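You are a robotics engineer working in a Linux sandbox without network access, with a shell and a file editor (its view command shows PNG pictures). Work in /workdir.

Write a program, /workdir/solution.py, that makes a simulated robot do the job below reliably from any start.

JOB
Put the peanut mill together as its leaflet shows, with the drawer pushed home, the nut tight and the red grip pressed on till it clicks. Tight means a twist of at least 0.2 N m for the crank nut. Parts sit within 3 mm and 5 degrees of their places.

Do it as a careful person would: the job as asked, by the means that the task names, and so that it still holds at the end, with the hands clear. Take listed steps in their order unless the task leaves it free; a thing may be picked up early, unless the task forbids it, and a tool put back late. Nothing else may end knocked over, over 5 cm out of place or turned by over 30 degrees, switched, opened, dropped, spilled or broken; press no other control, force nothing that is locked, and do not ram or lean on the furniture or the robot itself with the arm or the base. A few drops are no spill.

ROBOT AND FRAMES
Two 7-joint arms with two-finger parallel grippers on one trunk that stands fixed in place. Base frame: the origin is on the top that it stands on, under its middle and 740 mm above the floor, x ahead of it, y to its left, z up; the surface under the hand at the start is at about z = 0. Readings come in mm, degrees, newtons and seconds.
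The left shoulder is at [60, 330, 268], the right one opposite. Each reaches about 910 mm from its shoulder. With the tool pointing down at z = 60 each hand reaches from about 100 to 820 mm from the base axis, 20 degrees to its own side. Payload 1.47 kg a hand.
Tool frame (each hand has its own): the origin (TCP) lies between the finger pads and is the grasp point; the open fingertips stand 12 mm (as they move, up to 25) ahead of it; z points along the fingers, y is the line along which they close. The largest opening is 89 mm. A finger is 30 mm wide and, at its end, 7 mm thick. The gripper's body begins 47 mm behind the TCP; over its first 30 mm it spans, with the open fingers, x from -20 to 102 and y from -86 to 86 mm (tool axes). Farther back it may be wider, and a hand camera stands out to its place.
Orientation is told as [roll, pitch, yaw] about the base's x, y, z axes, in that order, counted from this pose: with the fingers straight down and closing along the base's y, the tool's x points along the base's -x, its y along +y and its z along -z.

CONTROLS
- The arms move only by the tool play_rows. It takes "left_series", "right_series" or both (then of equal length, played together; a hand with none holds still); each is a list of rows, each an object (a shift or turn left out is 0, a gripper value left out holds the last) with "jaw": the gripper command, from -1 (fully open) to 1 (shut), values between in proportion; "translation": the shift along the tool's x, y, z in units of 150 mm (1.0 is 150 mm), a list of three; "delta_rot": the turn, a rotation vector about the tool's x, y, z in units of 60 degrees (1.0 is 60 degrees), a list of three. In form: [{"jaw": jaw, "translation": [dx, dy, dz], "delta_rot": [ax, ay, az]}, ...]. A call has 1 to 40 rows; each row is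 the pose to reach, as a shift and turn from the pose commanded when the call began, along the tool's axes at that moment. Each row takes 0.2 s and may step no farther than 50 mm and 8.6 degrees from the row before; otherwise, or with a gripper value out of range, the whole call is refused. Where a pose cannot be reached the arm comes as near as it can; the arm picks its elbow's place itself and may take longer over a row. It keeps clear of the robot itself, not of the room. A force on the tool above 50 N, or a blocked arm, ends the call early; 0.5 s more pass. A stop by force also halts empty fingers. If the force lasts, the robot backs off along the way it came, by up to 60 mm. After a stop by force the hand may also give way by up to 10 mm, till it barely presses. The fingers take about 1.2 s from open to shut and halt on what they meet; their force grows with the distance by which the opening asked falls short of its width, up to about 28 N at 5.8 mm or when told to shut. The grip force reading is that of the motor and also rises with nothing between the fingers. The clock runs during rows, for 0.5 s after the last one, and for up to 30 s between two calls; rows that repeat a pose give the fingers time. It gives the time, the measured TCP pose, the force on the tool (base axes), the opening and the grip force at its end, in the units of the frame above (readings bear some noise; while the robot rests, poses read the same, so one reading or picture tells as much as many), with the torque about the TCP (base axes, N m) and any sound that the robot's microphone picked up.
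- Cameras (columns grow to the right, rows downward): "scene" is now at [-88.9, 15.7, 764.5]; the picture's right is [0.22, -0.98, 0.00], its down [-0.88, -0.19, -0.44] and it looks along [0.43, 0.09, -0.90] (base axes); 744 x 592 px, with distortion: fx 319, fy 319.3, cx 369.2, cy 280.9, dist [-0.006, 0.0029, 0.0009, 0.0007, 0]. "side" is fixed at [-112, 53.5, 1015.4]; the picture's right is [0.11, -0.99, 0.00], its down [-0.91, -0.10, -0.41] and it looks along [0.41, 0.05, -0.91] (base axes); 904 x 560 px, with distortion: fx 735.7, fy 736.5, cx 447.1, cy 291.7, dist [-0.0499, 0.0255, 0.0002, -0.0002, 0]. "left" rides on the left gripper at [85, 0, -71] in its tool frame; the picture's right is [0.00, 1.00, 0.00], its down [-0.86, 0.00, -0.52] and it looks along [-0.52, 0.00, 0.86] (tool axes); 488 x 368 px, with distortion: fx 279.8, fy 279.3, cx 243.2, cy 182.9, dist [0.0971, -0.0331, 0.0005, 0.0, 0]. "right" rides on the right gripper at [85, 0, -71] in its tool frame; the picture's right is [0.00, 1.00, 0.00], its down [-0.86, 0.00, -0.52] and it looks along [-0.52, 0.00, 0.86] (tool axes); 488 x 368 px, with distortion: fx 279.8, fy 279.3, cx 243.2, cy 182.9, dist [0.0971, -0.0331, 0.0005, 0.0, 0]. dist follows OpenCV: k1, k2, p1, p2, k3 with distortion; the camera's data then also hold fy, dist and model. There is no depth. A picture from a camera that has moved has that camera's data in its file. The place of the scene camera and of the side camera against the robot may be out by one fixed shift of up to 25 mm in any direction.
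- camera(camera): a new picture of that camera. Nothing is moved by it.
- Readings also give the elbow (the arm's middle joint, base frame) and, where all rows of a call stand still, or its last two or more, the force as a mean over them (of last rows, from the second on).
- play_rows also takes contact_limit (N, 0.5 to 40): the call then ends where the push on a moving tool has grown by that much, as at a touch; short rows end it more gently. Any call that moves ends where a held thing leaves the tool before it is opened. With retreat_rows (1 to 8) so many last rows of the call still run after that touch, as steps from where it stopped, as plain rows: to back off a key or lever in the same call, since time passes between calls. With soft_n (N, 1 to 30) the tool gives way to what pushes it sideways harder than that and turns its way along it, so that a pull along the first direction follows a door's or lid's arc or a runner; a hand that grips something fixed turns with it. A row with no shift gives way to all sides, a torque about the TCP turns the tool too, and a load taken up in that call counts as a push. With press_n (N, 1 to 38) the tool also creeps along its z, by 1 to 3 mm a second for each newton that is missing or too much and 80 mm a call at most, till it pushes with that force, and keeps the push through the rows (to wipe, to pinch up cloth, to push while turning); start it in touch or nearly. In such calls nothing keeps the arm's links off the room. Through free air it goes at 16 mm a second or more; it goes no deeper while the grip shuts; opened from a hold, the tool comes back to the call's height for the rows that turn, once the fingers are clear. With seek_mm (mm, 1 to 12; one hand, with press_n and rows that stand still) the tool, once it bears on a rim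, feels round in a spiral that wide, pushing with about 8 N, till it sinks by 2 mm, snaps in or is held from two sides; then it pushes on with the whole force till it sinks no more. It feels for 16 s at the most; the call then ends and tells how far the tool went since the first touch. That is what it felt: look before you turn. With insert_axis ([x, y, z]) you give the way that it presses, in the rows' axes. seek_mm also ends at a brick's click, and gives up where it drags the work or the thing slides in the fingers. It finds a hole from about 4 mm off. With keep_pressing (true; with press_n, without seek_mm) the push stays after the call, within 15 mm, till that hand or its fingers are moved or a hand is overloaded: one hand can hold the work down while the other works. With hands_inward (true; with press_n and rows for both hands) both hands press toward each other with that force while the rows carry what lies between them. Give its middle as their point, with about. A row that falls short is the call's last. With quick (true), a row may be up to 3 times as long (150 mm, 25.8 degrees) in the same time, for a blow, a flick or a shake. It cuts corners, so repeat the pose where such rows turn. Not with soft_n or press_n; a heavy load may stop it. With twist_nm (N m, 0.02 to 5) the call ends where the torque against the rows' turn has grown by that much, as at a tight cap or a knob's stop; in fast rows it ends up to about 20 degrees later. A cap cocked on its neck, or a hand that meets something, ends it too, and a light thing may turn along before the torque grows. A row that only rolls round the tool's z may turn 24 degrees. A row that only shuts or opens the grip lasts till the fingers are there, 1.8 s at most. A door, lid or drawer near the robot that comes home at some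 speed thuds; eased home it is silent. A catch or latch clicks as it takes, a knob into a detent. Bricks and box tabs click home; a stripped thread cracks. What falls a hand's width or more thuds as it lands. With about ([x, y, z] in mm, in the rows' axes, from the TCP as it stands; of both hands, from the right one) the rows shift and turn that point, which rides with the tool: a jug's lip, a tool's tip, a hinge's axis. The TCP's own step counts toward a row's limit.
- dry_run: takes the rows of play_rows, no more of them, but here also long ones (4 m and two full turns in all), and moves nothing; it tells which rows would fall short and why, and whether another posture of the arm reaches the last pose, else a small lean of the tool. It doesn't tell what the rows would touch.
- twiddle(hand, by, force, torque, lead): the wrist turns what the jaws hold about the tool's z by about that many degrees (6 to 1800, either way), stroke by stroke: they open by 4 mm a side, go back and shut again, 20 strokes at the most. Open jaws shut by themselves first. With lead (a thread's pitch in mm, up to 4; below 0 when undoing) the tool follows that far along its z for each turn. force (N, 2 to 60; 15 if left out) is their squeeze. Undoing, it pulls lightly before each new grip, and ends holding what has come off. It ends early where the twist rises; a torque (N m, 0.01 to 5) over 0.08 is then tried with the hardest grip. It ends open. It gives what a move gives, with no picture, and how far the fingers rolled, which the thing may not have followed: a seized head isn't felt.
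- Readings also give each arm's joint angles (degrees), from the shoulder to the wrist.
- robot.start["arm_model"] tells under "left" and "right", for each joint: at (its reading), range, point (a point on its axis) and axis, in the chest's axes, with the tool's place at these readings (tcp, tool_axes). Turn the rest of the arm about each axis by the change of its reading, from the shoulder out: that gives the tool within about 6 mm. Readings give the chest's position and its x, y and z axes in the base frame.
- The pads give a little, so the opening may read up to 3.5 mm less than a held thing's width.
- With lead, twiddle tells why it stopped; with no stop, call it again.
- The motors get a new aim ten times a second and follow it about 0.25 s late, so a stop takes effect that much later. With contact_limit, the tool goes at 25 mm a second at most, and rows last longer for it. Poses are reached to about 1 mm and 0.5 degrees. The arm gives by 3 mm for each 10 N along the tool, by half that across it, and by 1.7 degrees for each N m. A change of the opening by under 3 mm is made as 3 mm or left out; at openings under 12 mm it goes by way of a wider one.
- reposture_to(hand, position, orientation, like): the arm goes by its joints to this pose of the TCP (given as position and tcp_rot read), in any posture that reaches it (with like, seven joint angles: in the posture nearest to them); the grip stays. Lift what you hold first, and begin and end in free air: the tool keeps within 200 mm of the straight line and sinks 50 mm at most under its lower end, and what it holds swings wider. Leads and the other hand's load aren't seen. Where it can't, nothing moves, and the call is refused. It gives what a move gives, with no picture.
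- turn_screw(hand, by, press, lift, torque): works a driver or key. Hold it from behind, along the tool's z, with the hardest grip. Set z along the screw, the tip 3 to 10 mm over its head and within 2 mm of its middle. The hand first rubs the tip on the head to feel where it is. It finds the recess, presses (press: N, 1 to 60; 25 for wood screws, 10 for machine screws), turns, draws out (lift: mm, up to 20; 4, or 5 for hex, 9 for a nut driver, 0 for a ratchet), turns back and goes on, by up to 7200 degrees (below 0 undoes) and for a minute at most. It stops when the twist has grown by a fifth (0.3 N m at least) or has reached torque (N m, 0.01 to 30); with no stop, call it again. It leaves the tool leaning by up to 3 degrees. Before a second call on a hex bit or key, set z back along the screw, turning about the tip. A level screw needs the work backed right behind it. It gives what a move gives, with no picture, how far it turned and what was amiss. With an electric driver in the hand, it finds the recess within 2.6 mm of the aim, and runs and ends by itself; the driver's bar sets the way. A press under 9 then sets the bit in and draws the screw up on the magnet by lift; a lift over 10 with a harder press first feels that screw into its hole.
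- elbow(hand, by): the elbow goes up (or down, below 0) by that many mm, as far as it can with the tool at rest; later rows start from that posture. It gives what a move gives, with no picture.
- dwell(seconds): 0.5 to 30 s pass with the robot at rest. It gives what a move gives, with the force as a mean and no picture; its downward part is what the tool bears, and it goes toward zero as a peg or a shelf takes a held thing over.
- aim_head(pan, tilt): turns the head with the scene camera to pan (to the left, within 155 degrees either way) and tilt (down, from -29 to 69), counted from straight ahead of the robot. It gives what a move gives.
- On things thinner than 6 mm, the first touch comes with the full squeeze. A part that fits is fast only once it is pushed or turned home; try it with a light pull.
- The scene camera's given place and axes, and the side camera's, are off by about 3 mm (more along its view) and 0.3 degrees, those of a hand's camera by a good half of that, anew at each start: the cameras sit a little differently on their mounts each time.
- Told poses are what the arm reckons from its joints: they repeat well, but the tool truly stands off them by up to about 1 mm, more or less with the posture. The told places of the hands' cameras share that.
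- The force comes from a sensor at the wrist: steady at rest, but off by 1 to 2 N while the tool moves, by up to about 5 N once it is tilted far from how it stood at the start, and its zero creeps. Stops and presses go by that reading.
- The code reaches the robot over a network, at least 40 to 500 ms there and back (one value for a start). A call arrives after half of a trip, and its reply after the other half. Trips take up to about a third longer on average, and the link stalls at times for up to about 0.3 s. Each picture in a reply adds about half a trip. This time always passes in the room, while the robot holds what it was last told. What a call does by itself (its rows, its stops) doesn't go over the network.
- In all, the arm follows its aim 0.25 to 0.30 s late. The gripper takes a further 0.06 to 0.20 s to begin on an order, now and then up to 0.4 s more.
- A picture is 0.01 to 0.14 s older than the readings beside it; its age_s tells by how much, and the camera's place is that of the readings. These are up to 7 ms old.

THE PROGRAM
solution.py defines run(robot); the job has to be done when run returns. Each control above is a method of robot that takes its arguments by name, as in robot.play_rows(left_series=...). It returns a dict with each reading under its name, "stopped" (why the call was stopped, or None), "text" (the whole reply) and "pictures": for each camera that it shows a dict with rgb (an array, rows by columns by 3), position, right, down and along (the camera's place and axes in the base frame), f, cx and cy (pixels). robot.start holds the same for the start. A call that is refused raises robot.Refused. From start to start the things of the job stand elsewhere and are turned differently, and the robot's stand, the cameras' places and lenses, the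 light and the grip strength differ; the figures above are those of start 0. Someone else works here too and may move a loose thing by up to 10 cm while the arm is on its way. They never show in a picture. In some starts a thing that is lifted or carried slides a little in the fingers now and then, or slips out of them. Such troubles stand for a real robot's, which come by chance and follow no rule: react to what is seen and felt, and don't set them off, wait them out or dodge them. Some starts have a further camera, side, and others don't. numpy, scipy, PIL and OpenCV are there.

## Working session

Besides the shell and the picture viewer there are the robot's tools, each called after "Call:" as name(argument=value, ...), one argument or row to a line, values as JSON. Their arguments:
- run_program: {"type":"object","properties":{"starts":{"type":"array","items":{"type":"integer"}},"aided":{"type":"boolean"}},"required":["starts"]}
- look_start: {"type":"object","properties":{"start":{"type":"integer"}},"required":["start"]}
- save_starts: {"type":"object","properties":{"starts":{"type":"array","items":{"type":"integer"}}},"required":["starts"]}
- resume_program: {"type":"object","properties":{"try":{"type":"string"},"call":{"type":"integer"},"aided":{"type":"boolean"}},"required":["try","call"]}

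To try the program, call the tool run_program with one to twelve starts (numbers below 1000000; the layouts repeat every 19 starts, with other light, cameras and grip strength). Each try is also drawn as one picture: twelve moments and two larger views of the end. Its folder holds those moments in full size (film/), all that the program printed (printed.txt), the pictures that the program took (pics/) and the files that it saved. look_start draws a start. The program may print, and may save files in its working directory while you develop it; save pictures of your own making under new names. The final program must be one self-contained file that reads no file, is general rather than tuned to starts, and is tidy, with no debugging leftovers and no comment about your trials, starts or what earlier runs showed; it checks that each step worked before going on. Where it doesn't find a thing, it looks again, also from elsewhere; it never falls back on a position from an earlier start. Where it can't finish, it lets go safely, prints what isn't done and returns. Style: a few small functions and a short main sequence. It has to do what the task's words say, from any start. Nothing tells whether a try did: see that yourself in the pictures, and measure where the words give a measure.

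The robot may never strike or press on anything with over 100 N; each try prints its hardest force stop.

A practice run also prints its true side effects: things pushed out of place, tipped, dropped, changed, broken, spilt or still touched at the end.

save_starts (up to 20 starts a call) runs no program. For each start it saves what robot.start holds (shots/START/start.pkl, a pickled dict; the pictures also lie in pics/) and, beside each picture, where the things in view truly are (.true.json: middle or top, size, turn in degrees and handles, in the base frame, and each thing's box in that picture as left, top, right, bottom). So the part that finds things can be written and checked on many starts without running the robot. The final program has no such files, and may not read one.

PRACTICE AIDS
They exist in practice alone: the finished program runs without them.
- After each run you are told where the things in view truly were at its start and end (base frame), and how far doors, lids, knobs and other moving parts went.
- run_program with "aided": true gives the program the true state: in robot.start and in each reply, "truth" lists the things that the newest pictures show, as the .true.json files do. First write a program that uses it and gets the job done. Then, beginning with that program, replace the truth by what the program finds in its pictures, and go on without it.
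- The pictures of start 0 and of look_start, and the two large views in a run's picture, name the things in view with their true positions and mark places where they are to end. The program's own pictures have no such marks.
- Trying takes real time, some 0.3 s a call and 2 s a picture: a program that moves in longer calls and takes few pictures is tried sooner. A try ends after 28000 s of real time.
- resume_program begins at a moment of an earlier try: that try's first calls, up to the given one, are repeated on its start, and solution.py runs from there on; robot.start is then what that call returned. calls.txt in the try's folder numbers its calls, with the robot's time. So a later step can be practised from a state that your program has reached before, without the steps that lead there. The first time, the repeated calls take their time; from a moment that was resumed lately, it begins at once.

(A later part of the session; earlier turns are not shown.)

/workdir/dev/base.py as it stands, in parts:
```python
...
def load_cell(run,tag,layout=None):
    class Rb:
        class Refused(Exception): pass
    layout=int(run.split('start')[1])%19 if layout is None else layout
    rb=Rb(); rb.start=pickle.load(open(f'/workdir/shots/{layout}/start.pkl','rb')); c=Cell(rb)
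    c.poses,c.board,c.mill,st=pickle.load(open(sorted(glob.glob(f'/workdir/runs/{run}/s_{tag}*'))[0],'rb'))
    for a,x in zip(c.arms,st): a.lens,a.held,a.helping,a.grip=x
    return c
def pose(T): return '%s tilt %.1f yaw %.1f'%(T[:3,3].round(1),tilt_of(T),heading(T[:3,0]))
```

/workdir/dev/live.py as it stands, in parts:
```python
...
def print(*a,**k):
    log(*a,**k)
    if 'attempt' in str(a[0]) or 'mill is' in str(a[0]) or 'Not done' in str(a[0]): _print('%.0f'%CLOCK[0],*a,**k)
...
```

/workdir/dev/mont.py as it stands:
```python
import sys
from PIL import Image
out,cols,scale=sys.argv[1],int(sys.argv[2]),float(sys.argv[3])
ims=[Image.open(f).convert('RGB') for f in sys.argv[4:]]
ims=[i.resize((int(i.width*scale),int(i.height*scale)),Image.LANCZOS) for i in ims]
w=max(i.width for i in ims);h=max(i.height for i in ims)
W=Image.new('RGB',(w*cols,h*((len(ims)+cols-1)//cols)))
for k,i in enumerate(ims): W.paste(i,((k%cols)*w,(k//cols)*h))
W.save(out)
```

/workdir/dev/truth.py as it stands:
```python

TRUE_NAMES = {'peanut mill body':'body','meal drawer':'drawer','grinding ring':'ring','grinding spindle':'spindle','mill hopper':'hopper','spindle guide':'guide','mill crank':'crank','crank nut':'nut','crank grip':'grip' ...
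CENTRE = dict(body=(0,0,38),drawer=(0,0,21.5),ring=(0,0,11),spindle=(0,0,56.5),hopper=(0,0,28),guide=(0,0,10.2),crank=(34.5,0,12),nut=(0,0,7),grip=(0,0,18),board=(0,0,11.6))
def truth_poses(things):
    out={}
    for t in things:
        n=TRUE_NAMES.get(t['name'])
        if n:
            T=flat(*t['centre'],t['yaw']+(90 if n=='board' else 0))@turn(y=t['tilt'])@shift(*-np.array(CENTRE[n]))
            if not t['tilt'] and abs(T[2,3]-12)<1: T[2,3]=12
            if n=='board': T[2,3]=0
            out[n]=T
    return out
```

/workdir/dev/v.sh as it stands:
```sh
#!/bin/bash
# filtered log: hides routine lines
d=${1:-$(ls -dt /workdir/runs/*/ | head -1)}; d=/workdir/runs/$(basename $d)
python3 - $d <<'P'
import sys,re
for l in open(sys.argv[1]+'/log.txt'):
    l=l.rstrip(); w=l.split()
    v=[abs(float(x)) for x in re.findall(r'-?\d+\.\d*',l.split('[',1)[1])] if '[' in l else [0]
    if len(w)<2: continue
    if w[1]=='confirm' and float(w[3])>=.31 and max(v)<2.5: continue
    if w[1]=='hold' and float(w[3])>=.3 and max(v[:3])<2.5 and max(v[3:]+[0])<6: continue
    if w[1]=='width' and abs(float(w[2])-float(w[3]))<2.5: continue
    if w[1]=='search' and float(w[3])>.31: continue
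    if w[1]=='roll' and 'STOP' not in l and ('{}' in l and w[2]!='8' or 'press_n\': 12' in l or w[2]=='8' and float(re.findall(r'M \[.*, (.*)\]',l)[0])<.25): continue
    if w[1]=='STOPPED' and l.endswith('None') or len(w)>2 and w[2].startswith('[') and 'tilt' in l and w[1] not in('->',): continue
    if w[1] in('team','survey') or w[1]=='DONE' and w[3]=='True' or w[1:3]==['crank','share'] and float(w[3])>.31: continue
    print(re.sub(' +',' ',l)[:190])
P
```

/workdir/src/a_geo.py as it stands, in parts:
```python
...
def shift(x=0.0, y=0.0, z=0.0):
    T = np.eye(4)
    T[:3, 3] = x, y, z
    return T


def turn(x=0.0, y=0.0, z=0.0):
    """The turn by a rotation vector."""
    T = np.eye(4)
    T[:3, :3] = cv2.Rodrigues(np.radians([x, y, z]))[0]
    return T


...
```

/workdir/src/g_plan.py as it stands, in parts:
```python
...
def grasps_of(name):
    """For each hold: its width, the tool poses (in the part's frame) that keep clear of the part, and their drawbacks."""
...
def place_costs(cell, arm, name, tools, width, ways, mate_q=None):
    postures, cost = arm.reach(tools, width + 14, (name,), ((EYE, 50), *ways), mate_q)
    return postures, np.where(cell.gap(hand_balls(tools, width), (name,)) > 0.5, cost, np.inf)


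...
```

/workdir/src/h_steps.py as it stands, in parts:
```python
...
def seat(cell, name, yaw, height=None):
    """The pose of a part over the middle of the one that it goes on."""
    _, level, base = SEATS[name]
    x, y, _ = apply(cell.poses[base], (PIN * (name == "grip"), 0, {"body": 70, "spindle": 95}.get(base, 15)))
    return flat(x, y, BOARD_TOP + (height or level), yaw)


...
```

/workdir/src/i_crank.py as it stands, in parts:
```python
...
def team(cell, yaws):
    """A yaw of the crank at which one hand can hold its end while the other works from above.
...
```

View /workdir/v/m.jpg

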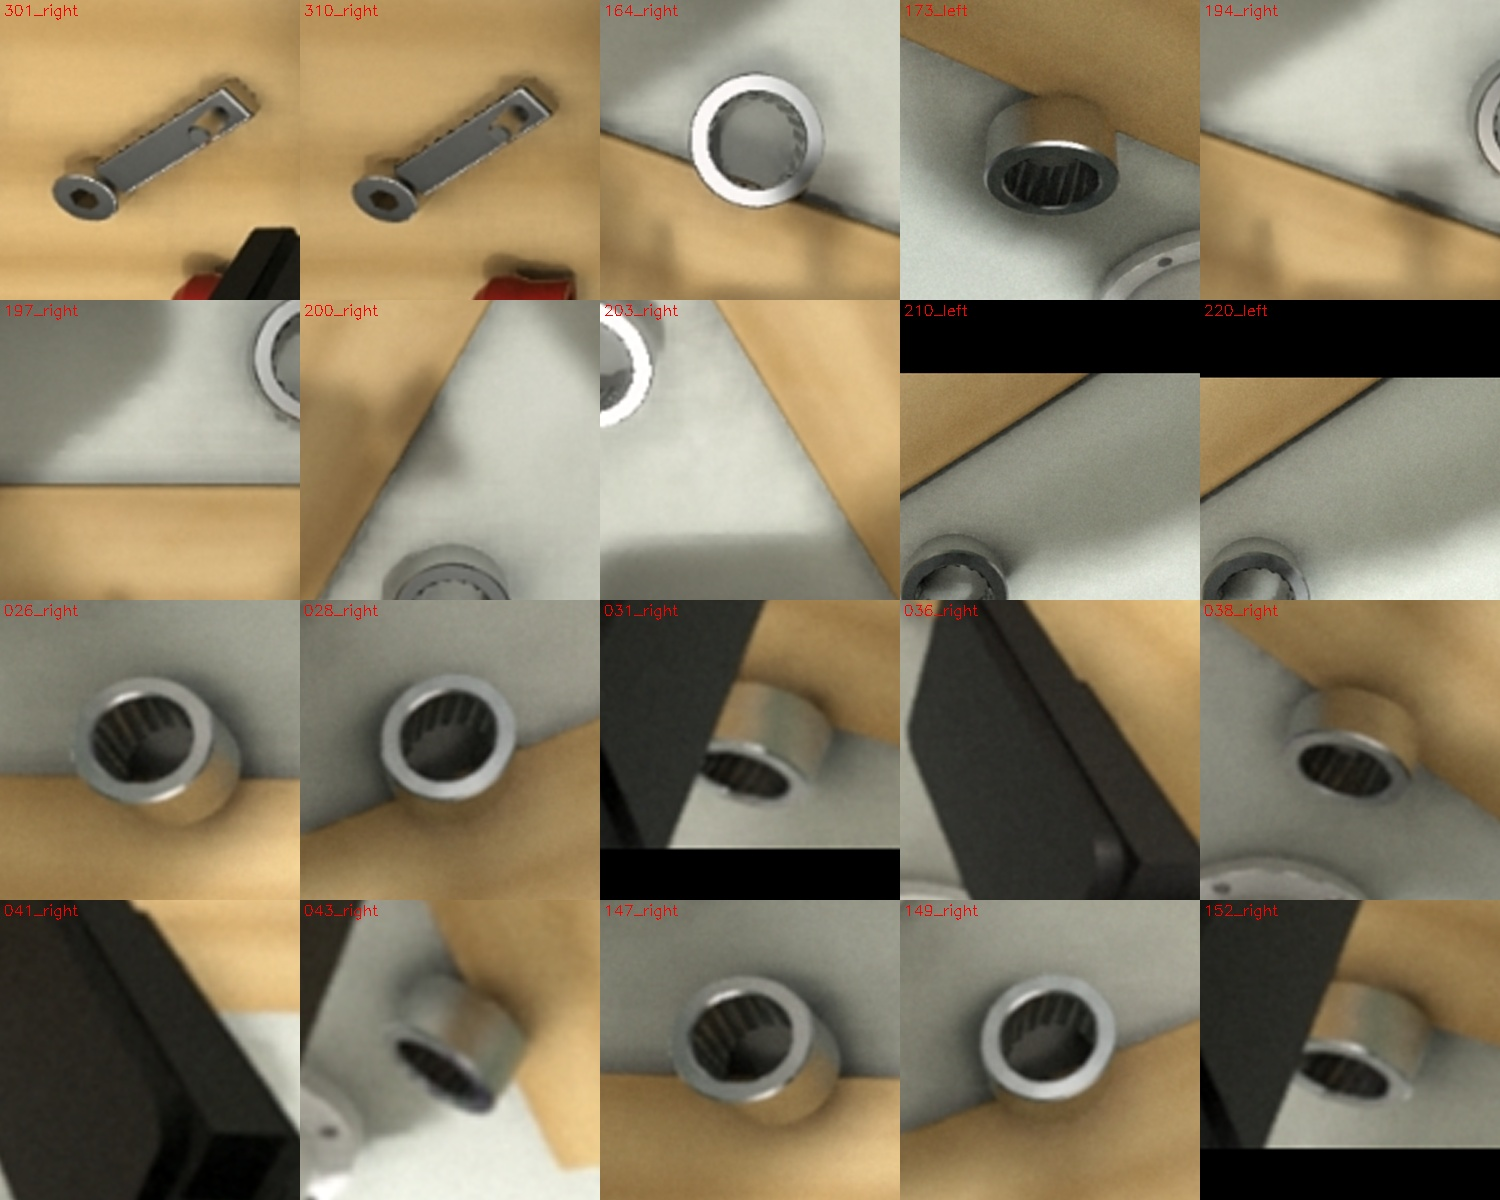

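```bash
cd /workdir; dev/v.sh 036_start51 | head -24; echo; dev/v.sh 036_start42 | cut -c1-150; echo; dev/v.sh 036_start44 | cut -c1-150
```

```text
85 brown [0.14 0.34 0.33 0.03]
85 search spindle 0.29
85 search grip 0.29
85 TRUE body (319 -336 12.0 t0 y-38)
120 clasp drawer right tilt 0/0 [296.44 30.07 11.91] tilt 0.5 yaw 104.1
135 set_down drawer
143 touch drawer h -0.2 miss [-0.3 0.1 8. ] F [ 0.1 0. -0.2]
150 clasp drawer right tilt 0/0 [399.5 -58.71 10.92] tilt 0.1 yaw 120.5
165 set_down drawer
175 touch drawer h -0.1 miss [0.1 0.2 8. ] F [ 0.1 -0.2 0.9]
181 clasp drawer right tilt 1/0 [309.55 32.07 11. ] tilt 0.6 yaw 149.9
196 set_down drawer
205 touch drawer h -0.4 miss [-0.5 -0.3 7.7] F [0. 0.3 0. ]
211 clasp drawer right tilt 1/0 [399.6 -59.53 10.65] tilt 0.5 yaw 120.1
226 set_down drawer
234 touch drawer h -0.2 miss [ 0.2 -0.3 7.9] F [0.4 0.3 1.2]
240 clasp drawer right tilt 1/0 [309.46 31.11 10.74] tilt 0.7 yaw 150.2
255 set_down drawer
264 touch drawer h -0.2 miss [-0.1 0.6 8. ] F [0.2 0.2 0.4]
270 clasp drawer right tilt 0/0 [399.71 -58.67 10.89] tilt 0.4 yaw 120.2
285 set_down drawer
293 touch drawer h -0.0 miss [0.5 0.5 8.1] F [0. 0.1 1.5]
299 clasp drawer right tilt 1/0 [310.06 32.11 10.93] tilt 0.7 yaw 150.0
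314 set_down drawer

89 brown [0.33 0.03 0.31 0.3 ]
89 TRUE body (377 -41 12.0 t0 y113)
122 clasp body right tilt 0/0 [377.8 -40.94 12.16] tilt 0.4 yaw 112.6
138 line right miss 5.2 [8.5 1.8 0. ] []
142 line right miss 4.8 [-0.6 0.5 0.1] []
145 confirm body 0.60 [ 2.6 5.2 -0.3]
147 clasp drawer left tilt 3/15 [144.6 5.4 9.1] tilt 16.9 yaw 174.0
170 set_down drawer
180 touch drawer h -0.8 miss [ 0.4 -0.5 7.5] F [-0.1 0.2 0.9]
189 clasp drawer right tilt 0/0 [232.25 118.48 10.44] tilt 0.4 yaw 119.3
216 confirm body 0.05 [-0.2 0.4 -0. ]
219 confirm body 0.03 [-0.3 0.2 0. ]
247 line right miss 6.3 [ 0.8 0.7 -0.4] stopped
259 confirm drawer 0.27 [-1. -1.6 0. ]
259 TRUE body (345 -35 12.0 t0 y123) drawer(-1 -20 12.5 t0 y0)
268 clasp ring right tilt 30/30 [ 175.67 -289.31 11.25] tilt 0.3 yaw 0.1
284 ring, attempt 1: the ring can't be brought to its place
286 set_down ring
296 touch ring h 0.3 miss [0.6 0.6 8.6] F [-0.9 -0.1 0.6]
307 clasp ring right tilt 0/0 [233.99 63.19 11.89] tilt 0.3 yaw 29.8
332 touch ring h 72.4 miss [-0.7 0. 10.4] F [-0.1 0.2 -1.6]
338 touch ring h 73.7 miss [-0.2 -0.1 11.7] F [ 0.1 0.2 -1.4]
344 touch ring h 74.1 miss [ 0.2 -0.1 12.1] F [ 0.1 0.2 -1.7]
350 touch ring h 72.5 miss [ 0.1 -0. 10.5] F [-0.1 0.1 -1.7]
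357 touch ring h 64.7 miss [0.4 0.1 2.7] F [-0.2 0.1 -1.4]
362 TRUE body (345 -35 12.0 t0 y123) drawer(-1 -20 12.5 t0 y0) ring(0 0 66.0 t0 y-33)
367 clasp spindle right tilt 0/0 [ 471.81 -309.39 12.57] tilt 0.2 yaw 0.0
398 touch spindle h 59.1 miss [0.1 0.3 5.6] F [ 0.3 0. -1.5]
403 TRUE body (345 -35 12.0 t0 y123) drawer(-1 -20 12.5 t0 y0) ring(0 0 66.0 t0 y-33) spindle(0 0 57.5 t0 y-124)
412 clasp hopper left tilt 0/0 [412.48 348.42 11.32] tilt 0.3 yaw 0.6
446 touch hopper h 75.2 miss [-0.1 -0.9 3.2] F [-0.1 0.1 0.3]
452 TRUE body (345 -35 12.0 t0 y123) ring(0 0 66.0 t0 y-33) spindle(0 0 57.5 t0 y-124) hopper(0 0 76.0 t0 y57)
456 clasp guide left tilt 0/0 [365. 131.21 12.22] tilt 0.2 yaw 55.6
476 confirm spindle 0.30 [ 0.2 0. -0. ]
483 touch guide h 125.0 miss [ 0.7 -0.4 4.2] F [0. 0.4 0.1]
488 TRUE body (345 -35 12.0 t0 y123) spindle(0 0 57.5 t0 y-124) hopper(-1 -0 76.0 t0 y54) guide(-1 1 124.8 t0 y-6)
493 clasp crank left tilt 0/0 [ 247.08 -331.47 12.07] tilt 0.1 yaw -16.7
525 touch crank h 146.9 miss [-0. 0. 3.5] F [-0.2 0.4 0.3]
532 roll 70 {'press_n': 2} z 186.6 F [3.7 0.6 1.7] M [0.0, -0.19, 0.04] q7 101
538 confirm crank 0.06 [ 4.2 -1.8 -1.6]
538 crank, attempt 1: the crank does not sit in its place
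546 confirm crank 0.18 [ 2.2 -1.9 -0.1]
546 look_round crank
566 -> [343.16 -36.29 160.04] tilt 4.1 yaw 49.7
566 TRUE body (345 -35 12.0 t0 y123) spindle(1 -0 57.5 t1 y167) hopper(1 1 76.0 t0 y55) guide(1 1 124.8 t0 y-6) crank(0 2 148.1 t5 y-73)
572 crank yaw 50.1
574 crank yaw 50.2
584 roll -20 {'twist_nm': 0.1} z 186.9 F [-0.3 -0.1 -0.1] M [0.03, -0.05, 0.0] q7 -24
590 crank yaw 70.0
592 crank yaw 69.9
594 clasp nut right tilt 0/0 [ 310.25 -186.13 12.11] tilt 0.1 yaw 0.0
647 touch nut h 165.2 miss [0.4 0.2 3.2] F [ 0.2 -0.4 0.3]
649 roll 90 {'press_n': 4} z 206.9 F [0.1 0.8 2.8] M [0.25, -0.09, 0.0] q7 75
742 roll 320 {'press_n': 12, 'twist_nm': 0.1} z 199.4 F [ 0.4 -0.4 -0.4] M [-0.02, 0.04, -0.07] q7 20 STOP
750 roll 8 {} z 202.8 F [-2.9 -0.4 0.4] M [0.04, 0.06, 0.25] q7 -35
751 roll 8 {} z 202.8 F [-3.2 -0.5 0.3] M [0.01, 0.05, 0.34] q7 -27
761 TRUE body (345 -35 12.0 t0 y123) spindle(2 -0 57.5 t1 y-177) guide(2 -1 124.8 t0 y-6) crank(1 0 146.6 t1 y-55) nut(2 -2 160.0 t1 y-63)
769 crank yaw 68.6
780 clasp grip right tilt 22/60 [ 173.42 -143.08 22.12] tilt 82.0 yaw 128.2
840 touch grip h 156.7 miss [-0.2 0.2 3.2] F [-0.7 -0.9 -0.4]
855 line right miss 2.8 [-0.2 -0.2 0.7] stopped
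857 line left miss 1.2 [-3.1 0.2 1.4] stopped
867 HEARD snap
881 TRUE body (345 -35 12.0 t0 y123) spindle(1 -1 57.5 t1 y-177) crank(-1 -0 147.6 t1 y-54) nut(1 -2 160.0 t1 y-62) grip(41 -56 155.0 t1 y165)
889 crank yaw 67.8
900 roll -56 {'twist_nm': 0.1} z 200.4 F [ 1.3 0. -0.1] M [0.13, -0.1, -0.02] q7 -77
906 crank yaw 123.6
906 TRUE body (345 -35 12.0 t0 y123) spindle(1 1 57.5 t1 y-122) crank(-1 0 147.6 t1 y1) nut(1 0 160.0 t1 y-7) grip(69 2 155.0 t1 y-140)
914 The mill is put together.

103 brown [0.07 0.36 0.35 0.3 ]
103 search hopper 0.28
103 TRUE body (358 -39 12.0 t0 y45)
134 clasp body left tilt 0/0 [358.43 -39.21 11.89] tilt 0.1 yaw 45.2
149 line left miss 3.3 [ 5.4 -7.5 -0.2] []
158 clasp spindle left tilt 60/60 [ 492.52 -147.74 12.33] tilt 0.1 yaw 0.0
177 set_down spindle
189 touch spindle h 16.7 miss [ 0.5 -0.2 8.1] F [ 0.3 -0.4 0.3]
205 clasp drawer right tilt 0/0 [315.76 231.9 11.21] tilt 0.4 yaw -81.3
262 line right miss 6.0 [ 0.5 -0.5 0. ] stopped
280 confirm drawer 0.26 [-0.8 1.9 -0.1]
291 line left miss 5.6 [ 7.7 -7.9 -0.4] []
292 line left miss 6.0 [-0.9 0.2 -0.4] []
302 confirm drawer 0.28 [-0.4 1.9 -0.1]
302 TRUE body (352 -32 12.0 t0 y45) drawer(1 -20 12.5 t0 y-0)
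308 clasp ring left tilt 0/0 [ 194.62 -136.67 11.08] tilt 0.4 yaw 0.6
336 touch ring h 72.5 miss [ 0.1 0.1 10.5] F [-0.7 0.3 -2.1]
341 touch ring h 72.2 miss [-0.2 0.5 10.2] F [-0.4 0.1 -2.2]
347 touch ring h 72.7 miss [ 0.4 -0.2 10.7] F [-0.6 0.1 -2. ]
354 touch ring h 64.6 miss [ 0.1 -0.3 2.6] F [-0.4 0.1 -0.9]
359 TRUE body (352 -32 12.0 t0 y45) drawer(1 -20 12.5 t0 y-0) ring(0 0 66.0 t0 y-30)
364 confirm spindle 0.30 [ 0.8 0.7 -0. ]
364 clasp spindle left tilt 7/90 [243.97 120.25 28.65] tilt 97.1 yaw 88.5
383 confirm body 0.25 [ 0.4 0.4 -0. ]
393 touch spindle h 56.5 miss [-0.4 -0.2 3. ] F [-0.2 2. -0.4]
398 TRUE body (352 -32 12.0 t0 y45) drawer(1 -20 12.5 t0 y-0) ring(0 0 66.0 t0 y-30) spindle(0 0 57.5 t0 y108)
413 confirm hopper 0.28 [ 0.1 0.2 -0.9]
413 clasp hopper left tilt 0/0 [528.3 289.26 11.2 ] tilt 0.2 yaw -0.0
417 confirm hopper 0.29 [-0.2 -0.3 0.1]
450 touch hopper h 74.8 miss [ 0.5 -0.2 2.8] F [-0.6 0.7 -0.3]
455 TRUE body (352 -32 12.0 t0 y45) ring(0 0 66.0 t0 y-30) spindle(0 0 57.5 t0 y108) hopper(1 -1 76.0 t0 y3)
460 clasp guide left tilt 0/0 [447.8 156.67 12.21] tilt 0.4 yaw 29.1
489 touch guide h 125.2 miss [ 0.8 -0. 4.4] F [-1. 0.4 0.2]
494 TRUE body (352 -32 12.0 t0 y45) spindle(0 0 57.5 t0 y108) hopper(1 -1 76.0 t0 y3) guide(0 0 124.8 t0 y-122)
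499 clasp crank left tilt 0/0 [ 384.87 -266.53 11.45] tilt 0.1 yaw 152.0
522 touch crank h 160.5 miss [ 0.2 0. 17.1] F [-0.9 0.7 -0.5]
530 roll 70 {'press_n': 2} z 193.8 F [-0.5 0.3 1.8] M [-0.15, -0.15, 0.04] q7 -69
537 TRUE body (352 -32 12.0 t0 y45) spindle(-1 1 57.5 t0 y79) hopper(-1 1 76.0 t0 y3) guide(-1 1 124.8 t0 y-122) crank(-2 0 148.1 t5 y19)
541 crank yaw 64.6
543 clasp nut right tilt 0/0 [495.92 -44.76 11.77] tilt 0.0 yaw 0.0
597 touch nut h 165.0 miss [ 0.1 -0.3 3. ] F [-0.5 0.3 0. ]
599 roll 90 {'press_n': 4} z 206.7 F [-0.3 1.5 2.9] M [0.06, -0.14, 0.02] q7 75
694 roll 320 {'press_n': 12, 'twist_nm': 0.1} z 198.6 F [ 0.4 -0.3 0. ] M [-0.07, -0.05, -0.1] q7 9 STOP
700 roll 8 {} z 203.3 F [-2.9 0.7 0.4] M [-0.09, 0.01, 0.29] q7 -38
706 roll 8 {} z 202.9 F [-3.9 1.1 0.2] M [-0.09, 0.0, 0.33] q7 -6
710 confirm nut 0.48 [ 1.3 2.5 -1.2]
716 TRUE body (352 -32 12.0 t0 y45) spindle(1 0 57.5 t1 y75) guide(1 1 124.8 t0 y-125) crank(1 0 146.6 t1 y20) nut(3 2 160.0 t1 y-65)
721 crank yaw 64.8
734 clasp grip right tilt 22/60 [ 252.08 -301.38 22.21] tilt 82.0 yaw -42.5
777 confirm crank 0.28 [-0.5 -2.6 0.5]
787 touch grip h 156.6 miss [1.3 0.7 3.1] F [-0.7 0.5 0.8]
806 line right miss 3.2 [-0.5 0.2 0.2] stopped
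815 HEARD snap
829 TRUE body (352 -32 12.0 t0 y45) spindle(1 -1 57.5 t1 y75) crank(0 -1 147.6 t1 y19) nut(3 0 160.0 t1 y-65) grip(67 22 155.0 t1 y-94)
835 crank yaw 64.3
845 roll 20 {'twist_nm': 0.1} z 201.3 F [-0.6 0.2 -0.1] M [-0.04, -0.11, 0.01] q7 1
850 crank yaw 44.5
850 TRUE body (352 -32 12.0 t0 y45) spindle(0 -0 57.5 t2 y55) crank(0 2 147.2 t2 y-1) nut(3 2 160.0 t2 y-85) grip(72 1 154.0 t2 y-114)
858 The mill is put together.
```

```bash
cd /workdir; awk '$1>355 && $1<560' runs/036_start38/log.txt | grep -v "confirm body 0.[3-9]" | cut -c1-130 | head -50; cat > /tmp/a.py <<'E'
import sys; sys.path.insert(0,'/workdir/dev')
from base import *
R='036_start51'; c=load_cell(R,'body'); c.mill.append('body')
for a in c.arms: a.q=a.rest.copy()
print({n:pose(T) for n,T in c.poses.items()}, pose(c.board))
b0=c.poses['body']
for dx,dy,da in((0,0,0),(0,0,20),(0,0,-20),(0,40,0),(40,0,0),(0,0,40),(0,0,-40),(0,30,-20),(30,0,20)):
    c.poses['body']=shift(dx,dy)@b0@turn(z=da)
    at=lambda y:c.poses['body']@shift(0,y,13.5)
    ways=(at(-57) @ inv(at(-116)), 0), (at(-57) @ inv(at(-116)), 50), (shift(z=50), 0)
    t=time.time(); print(dx,dy,da,[(a.side,np.sort(place_costs(c,a,'drawer',at(-116)@g,w,ways)[1])[:2].round(1)) for w,g,d in grasps_of('drawer') for a in c.arms],[len(g) for w,g,d in grasps_of('drawer')],round(time.time()-t,1))
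c.poses['body']=b0
for n in 'ring spindle hopper guide crank'.split(): c.poses[n]=seat(c,n,0)
t=time.time(); print(team(c,np.arange(0,360,10)),time.time()-t)
E
OMP_NUM_THREADS=1 python /tmp/a.py
```

```text
357   confirm ring 0.63 [ 1.7 -1.2  0.2]
357 DONE ring True real 822
357  TRUE body (361 30 12.0 t0 y-95) drawer(-0 -20 12.5 t0 y0) ring(0 0 66.0 t0 y-51)
363   confirm spindle 0.30 [0.7 0.2 0.1]
363 clasp spindle right tilt 7/90 [ 400.23 -114.34   29.12] tilt 97.3 yaw -22.2
375   confirm spindle 0.38 [ 0.3 -1.1 -0.2]
386  width 11.7 12
390   hold spindle 0.48 390 [-0.8 -0.3 -0.3] [-0.  0.  0.]
395   hold spindle 0.46 395 [-0.6 -0.6 -0.1] [-0. -0.  0.]
398   hold spindle 0.43 398 [0.4 0.5 0.4] [-0.  0. -0.]
406   touch spindle h 65.3 miss [ 0.2  0.2 11.8] F [ 0.   1.1 -1.6]
408   hold spindle 0.46 408 [-1.3 -0.3  1.8] [-0.  2. -0.]
413   touch spindle h 65.6 miss [ 0.2  0.1 12.1] F [-0.2  0.9  0.3]
415   hold spindle 0.51 415 [-0.4 -0.1 -1.7] [ 0. -1.  0.]
421   touch spindle h 63.4 miss [-0.4  0.5  9.9] F [-1.2  0.2 -0.1]
423   hold spindle 0.49 423 [-0.1  0.2 -0.5] [ 0. -0. -0.]
428   touch spindle h 63.8 miss [ 0.1  0.4 10.3] F [-0.2  0.8 -1.6]
431   hold spindle 0.46 431 [-0.   0.2  0.4] [0. 0. 0.]
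436   touch spindle h 61.2 miss [0.9 0.9 7.7] F [ 0.1  1.6 -2. ]
439   hold spindle 0.4 439 slid 0.43 439 [ 0.9 -0.7  0.6] [0. 0. 1.]
442   touch spindle h 65.8 miss [1.1 0.2 1.6] F [-0.4  0.9 -0.6]
445   hold spindle 0.45 445 [-0.3  0.8  1.5] [-0.  1. -1.]
450   touch spindle h 65.8 miss [-0.3  0.2 12.3] F [-0.9  1.3  0.4]
452   hold spindle 0.45 452 [ 0.1 -0.3  0.5] [-0.  0.  0.]
457   touch spindle h 65.6 miss [-0.5  0.3 12.1] F [-1.9  1.7  0.2]
460   hold spindle 0.48 460 [ 0.5  0.1 -0.7] [ 0. -1.  0.]
462   touch spindle h 71.8 miss [ 0.9 -0.8  3.2] F [-1.7  1.6 -1.6]
465   hold spindle 0.47 465 [-0.5 -0.  -0.3] [-0. -0. -0.]
465   confirm body 0.26 [-0.  -0.1  0. ]
471   touch spindle h 64.0 miss [-0.8 -0.3 10.5] F [-0.4  1.  -1.6]
473   hold spindle 0.51 473 [-0.4  0.1 -1.8] [ 0. -1.  0.]
478   touch spindle h 64.9 miss [ 0.1  0.1 11.4] F [-0.5  1.2 -1.6]
480   hold spindle 0.46 480 [-0.1 -0.  -0.2] [ 0. -0. -0.]
486   touch spindle h 64.5 miss [ 0.6 -0.5 11. ] F [ 0.4  1.  -1.3]
488   hold spindle 0.48 488 [-0.2  0.2  0.1] [ 0.  0. -0.]
493   touch spindle h 65.3 miss [-0.2  0.4 11.8] F [-0.3  0.9  0.4]
496   hold spindle 0.44 496 [ 0.3 -0.2  1.4] [-0.  1.  0.]
501   touch spindle h 65.6 miss [-0.1 -0.  12.1] F [-0.3  1.2 -0.1]
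503   hold spindle 0.44 503 [0.2 0.2 0.3] [-0.  0. -0.]
508   touch spindle h 65.7 miss [-0.2  0.5 12.2] F [ 0.3  3.5 -0.1]
511   hold spindle 0.46 511 [0.2 0.1 0.7] [ 0.  1. -0.]
513   touch spindle h 70.8 miss [-0.6  0.8  2.2] F [ 0.   3.6 -1.6]
516   hold spindle 0.5 516 [-0.5 -0.3 -1.3] [ 0. -1.  0.]
522   touch spindle h 65.5 miss [-0.1 -0.3 12. ] F [-0.2  0.9  0.3]
523 spindle, attempt 1: the spindle does not go into its place
530 set_down spindle
536   hold spindle 0.34 536 slid 0.4 536 [-3.1  0.5  1.6] [-0. -0. -0.]
544   touch spindle h 15.9 miss [0.3 0.2 7. ] F [-0.2  0.6 -1. ]
557   confirm spindle 0.27 [ 1.4  2.4 -0. ]
557 clasp spindle right tilt 7/90 [ 269.03 -167.57   27.85] tilt 96.7 yaw -150.5
{'body': '[ 318.2 -336.7   12.4] tilt 0.9 yaw -38.1', 'hopper': '[466.7 293.3  12.7] tilt 0.2 yaw -1.5', 'guide': '[454.3 155.3  13.3] tilt 0.4 yaw 30.0', 'drawer': '[297.9  29.9  12.9] tilt 0.1 yaw 103.8', 'ring': '[ 206.  -169.5   12.6] tilt 0.2 yaw 0.5', 'crank': '[ 462.7 -293.6   12.2] tilt 0.0 yaw 32.8', 'spindle': '[ 391.2 -186.2   12.7] tilt 0.1 yaw 0.1', 'stand': '[ 459.3 -199.3   12.3] tilt 0.0 yaw 0.0', 'grip': '[240.8 -56.6  23.4] tilt 82.0 yaw -161.7', 'nut': '[ 515.9 -160.2   11.4] tilt 10.4 yaw 0.2'} [369.6  -0.4  -0.2] tilt 0.0 yaw -0.0
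0 0 0 [('left', array([inf, inf])), ('right', array([inf, inf])), ('left', array([inf, inf])), ('right', array([inf, inf]))] [22, 18] 0.1
0 0 20 [('left', array([inf, inf])), ('right', array([4.8, 5. ])), ('left', array([inf, inf])), ('right', array([inf, inf]))] [22, 18] 0.1
0 0 -20 [('left', array([inf, inf])), ('right', array([inf, inf])), ('left', array([inf, inf])), ('right', array([inf, inf]))] [22, 18] 0.1
0 40 0 [('left', array([inf, inf])), ('right', array([inf, inf])), ('left', array([inf, inf])), ('right', array([inf, inf]))] [22, 18] 0.1
40 0 0 [('left', array([inf, inf])), ('right', array([4.9, 4.9])), ('left', array([inf, inf])), ('right', array([inf, inf]))] [22, 18] 0.1
0 0 40 [('left', array([inf, inf])), ('right', array([3.3, 3.6])), ('left', array([inf, inf])), ('right', array([inf, inf]))] [22, 18] 0.1
0 0 -40 [('left', array([inf, inf])), ('right', array([inf, inf])), ('left', array([inf, inf])), ('right', array([inf, inf]))] [22, 18] 0.1
0 30 -20 [('left', array([inf, inf])), ('right', array([inf, inf])), ('left', array([inf, inf])), ('right', array([inf, inf]))] [22, 18] 0.1
30 0 20 [('left', array([inf, inf])), ('right', array([3.3, 3.4])), ('left', array([inf, inf])), ('right', array([inf, inf]))] [22, 18] 0.1
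(np.int64(60), <base.Arm object at 0x7fb7aadbb230>, array([  36.49,   44.33,    1.18,   97.63,   95.24,   84.85, -142.32]), array([  41.68,   45.68,    1.54,   95.18,   99.24,   81.15, -141.76])) 0.4910457134246826
```

```bash
cd /workdir/runs; ls 036_start4[024]/o0* 036_start55/o0* | tr '\n' ' '; python ../dev/mont.py /workdir/v/m.jpg 3 0.5 036_start42/o000* 036_start55/o001* 036_start40/o000* 036_start44/o*drawer_280* 036_start44/o*hopper_417* 036_start42/o*crank_538*
```

```text
036_start40/o000_body_160.jpg 036_start40/o001_body_163.jpg 036_start40/o002_drawer_215.jpg 036_start40/o003_drawer_215.jpg 036_start40/o004_drawer_238.jpg 036_start40/o005_drawer_238.jpg 036_start42/o000_body_216.jpg 036_start42/o001_body_219.jpg 036_start42/o002_drawer_259.jpg 036_start42/o003_drawer_259.jpg 036_start42/o004_crank_538.jpg 036_start42/o005_crank_546.jpg 036_start44/o000_drawer_280.jpg 036_start44/o001_drawer_280.jpg 036_start44/o002_drawer_302.jpg 036_start44/o003_drawer_302.jpg 036_start44/o004_spindle_364.jpg 036_start44/o005_body_383.jpg 036_start44/o006_hopper_413.jpg 036_start44/o007_hopper_417.jpg 036_start44/o008_crank_777.jpg 036_start44/o009_crank_777.jpg 036_start55/o000_body_178.jpg 036_start55/o001_body_278.jpg 036_start55/o002_body_281.jpg 036_start55/o003_drawer_339.jpg 036_start55/o004_drawer_339.jpg 036_start55/o005_ring_400.jpg 
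```

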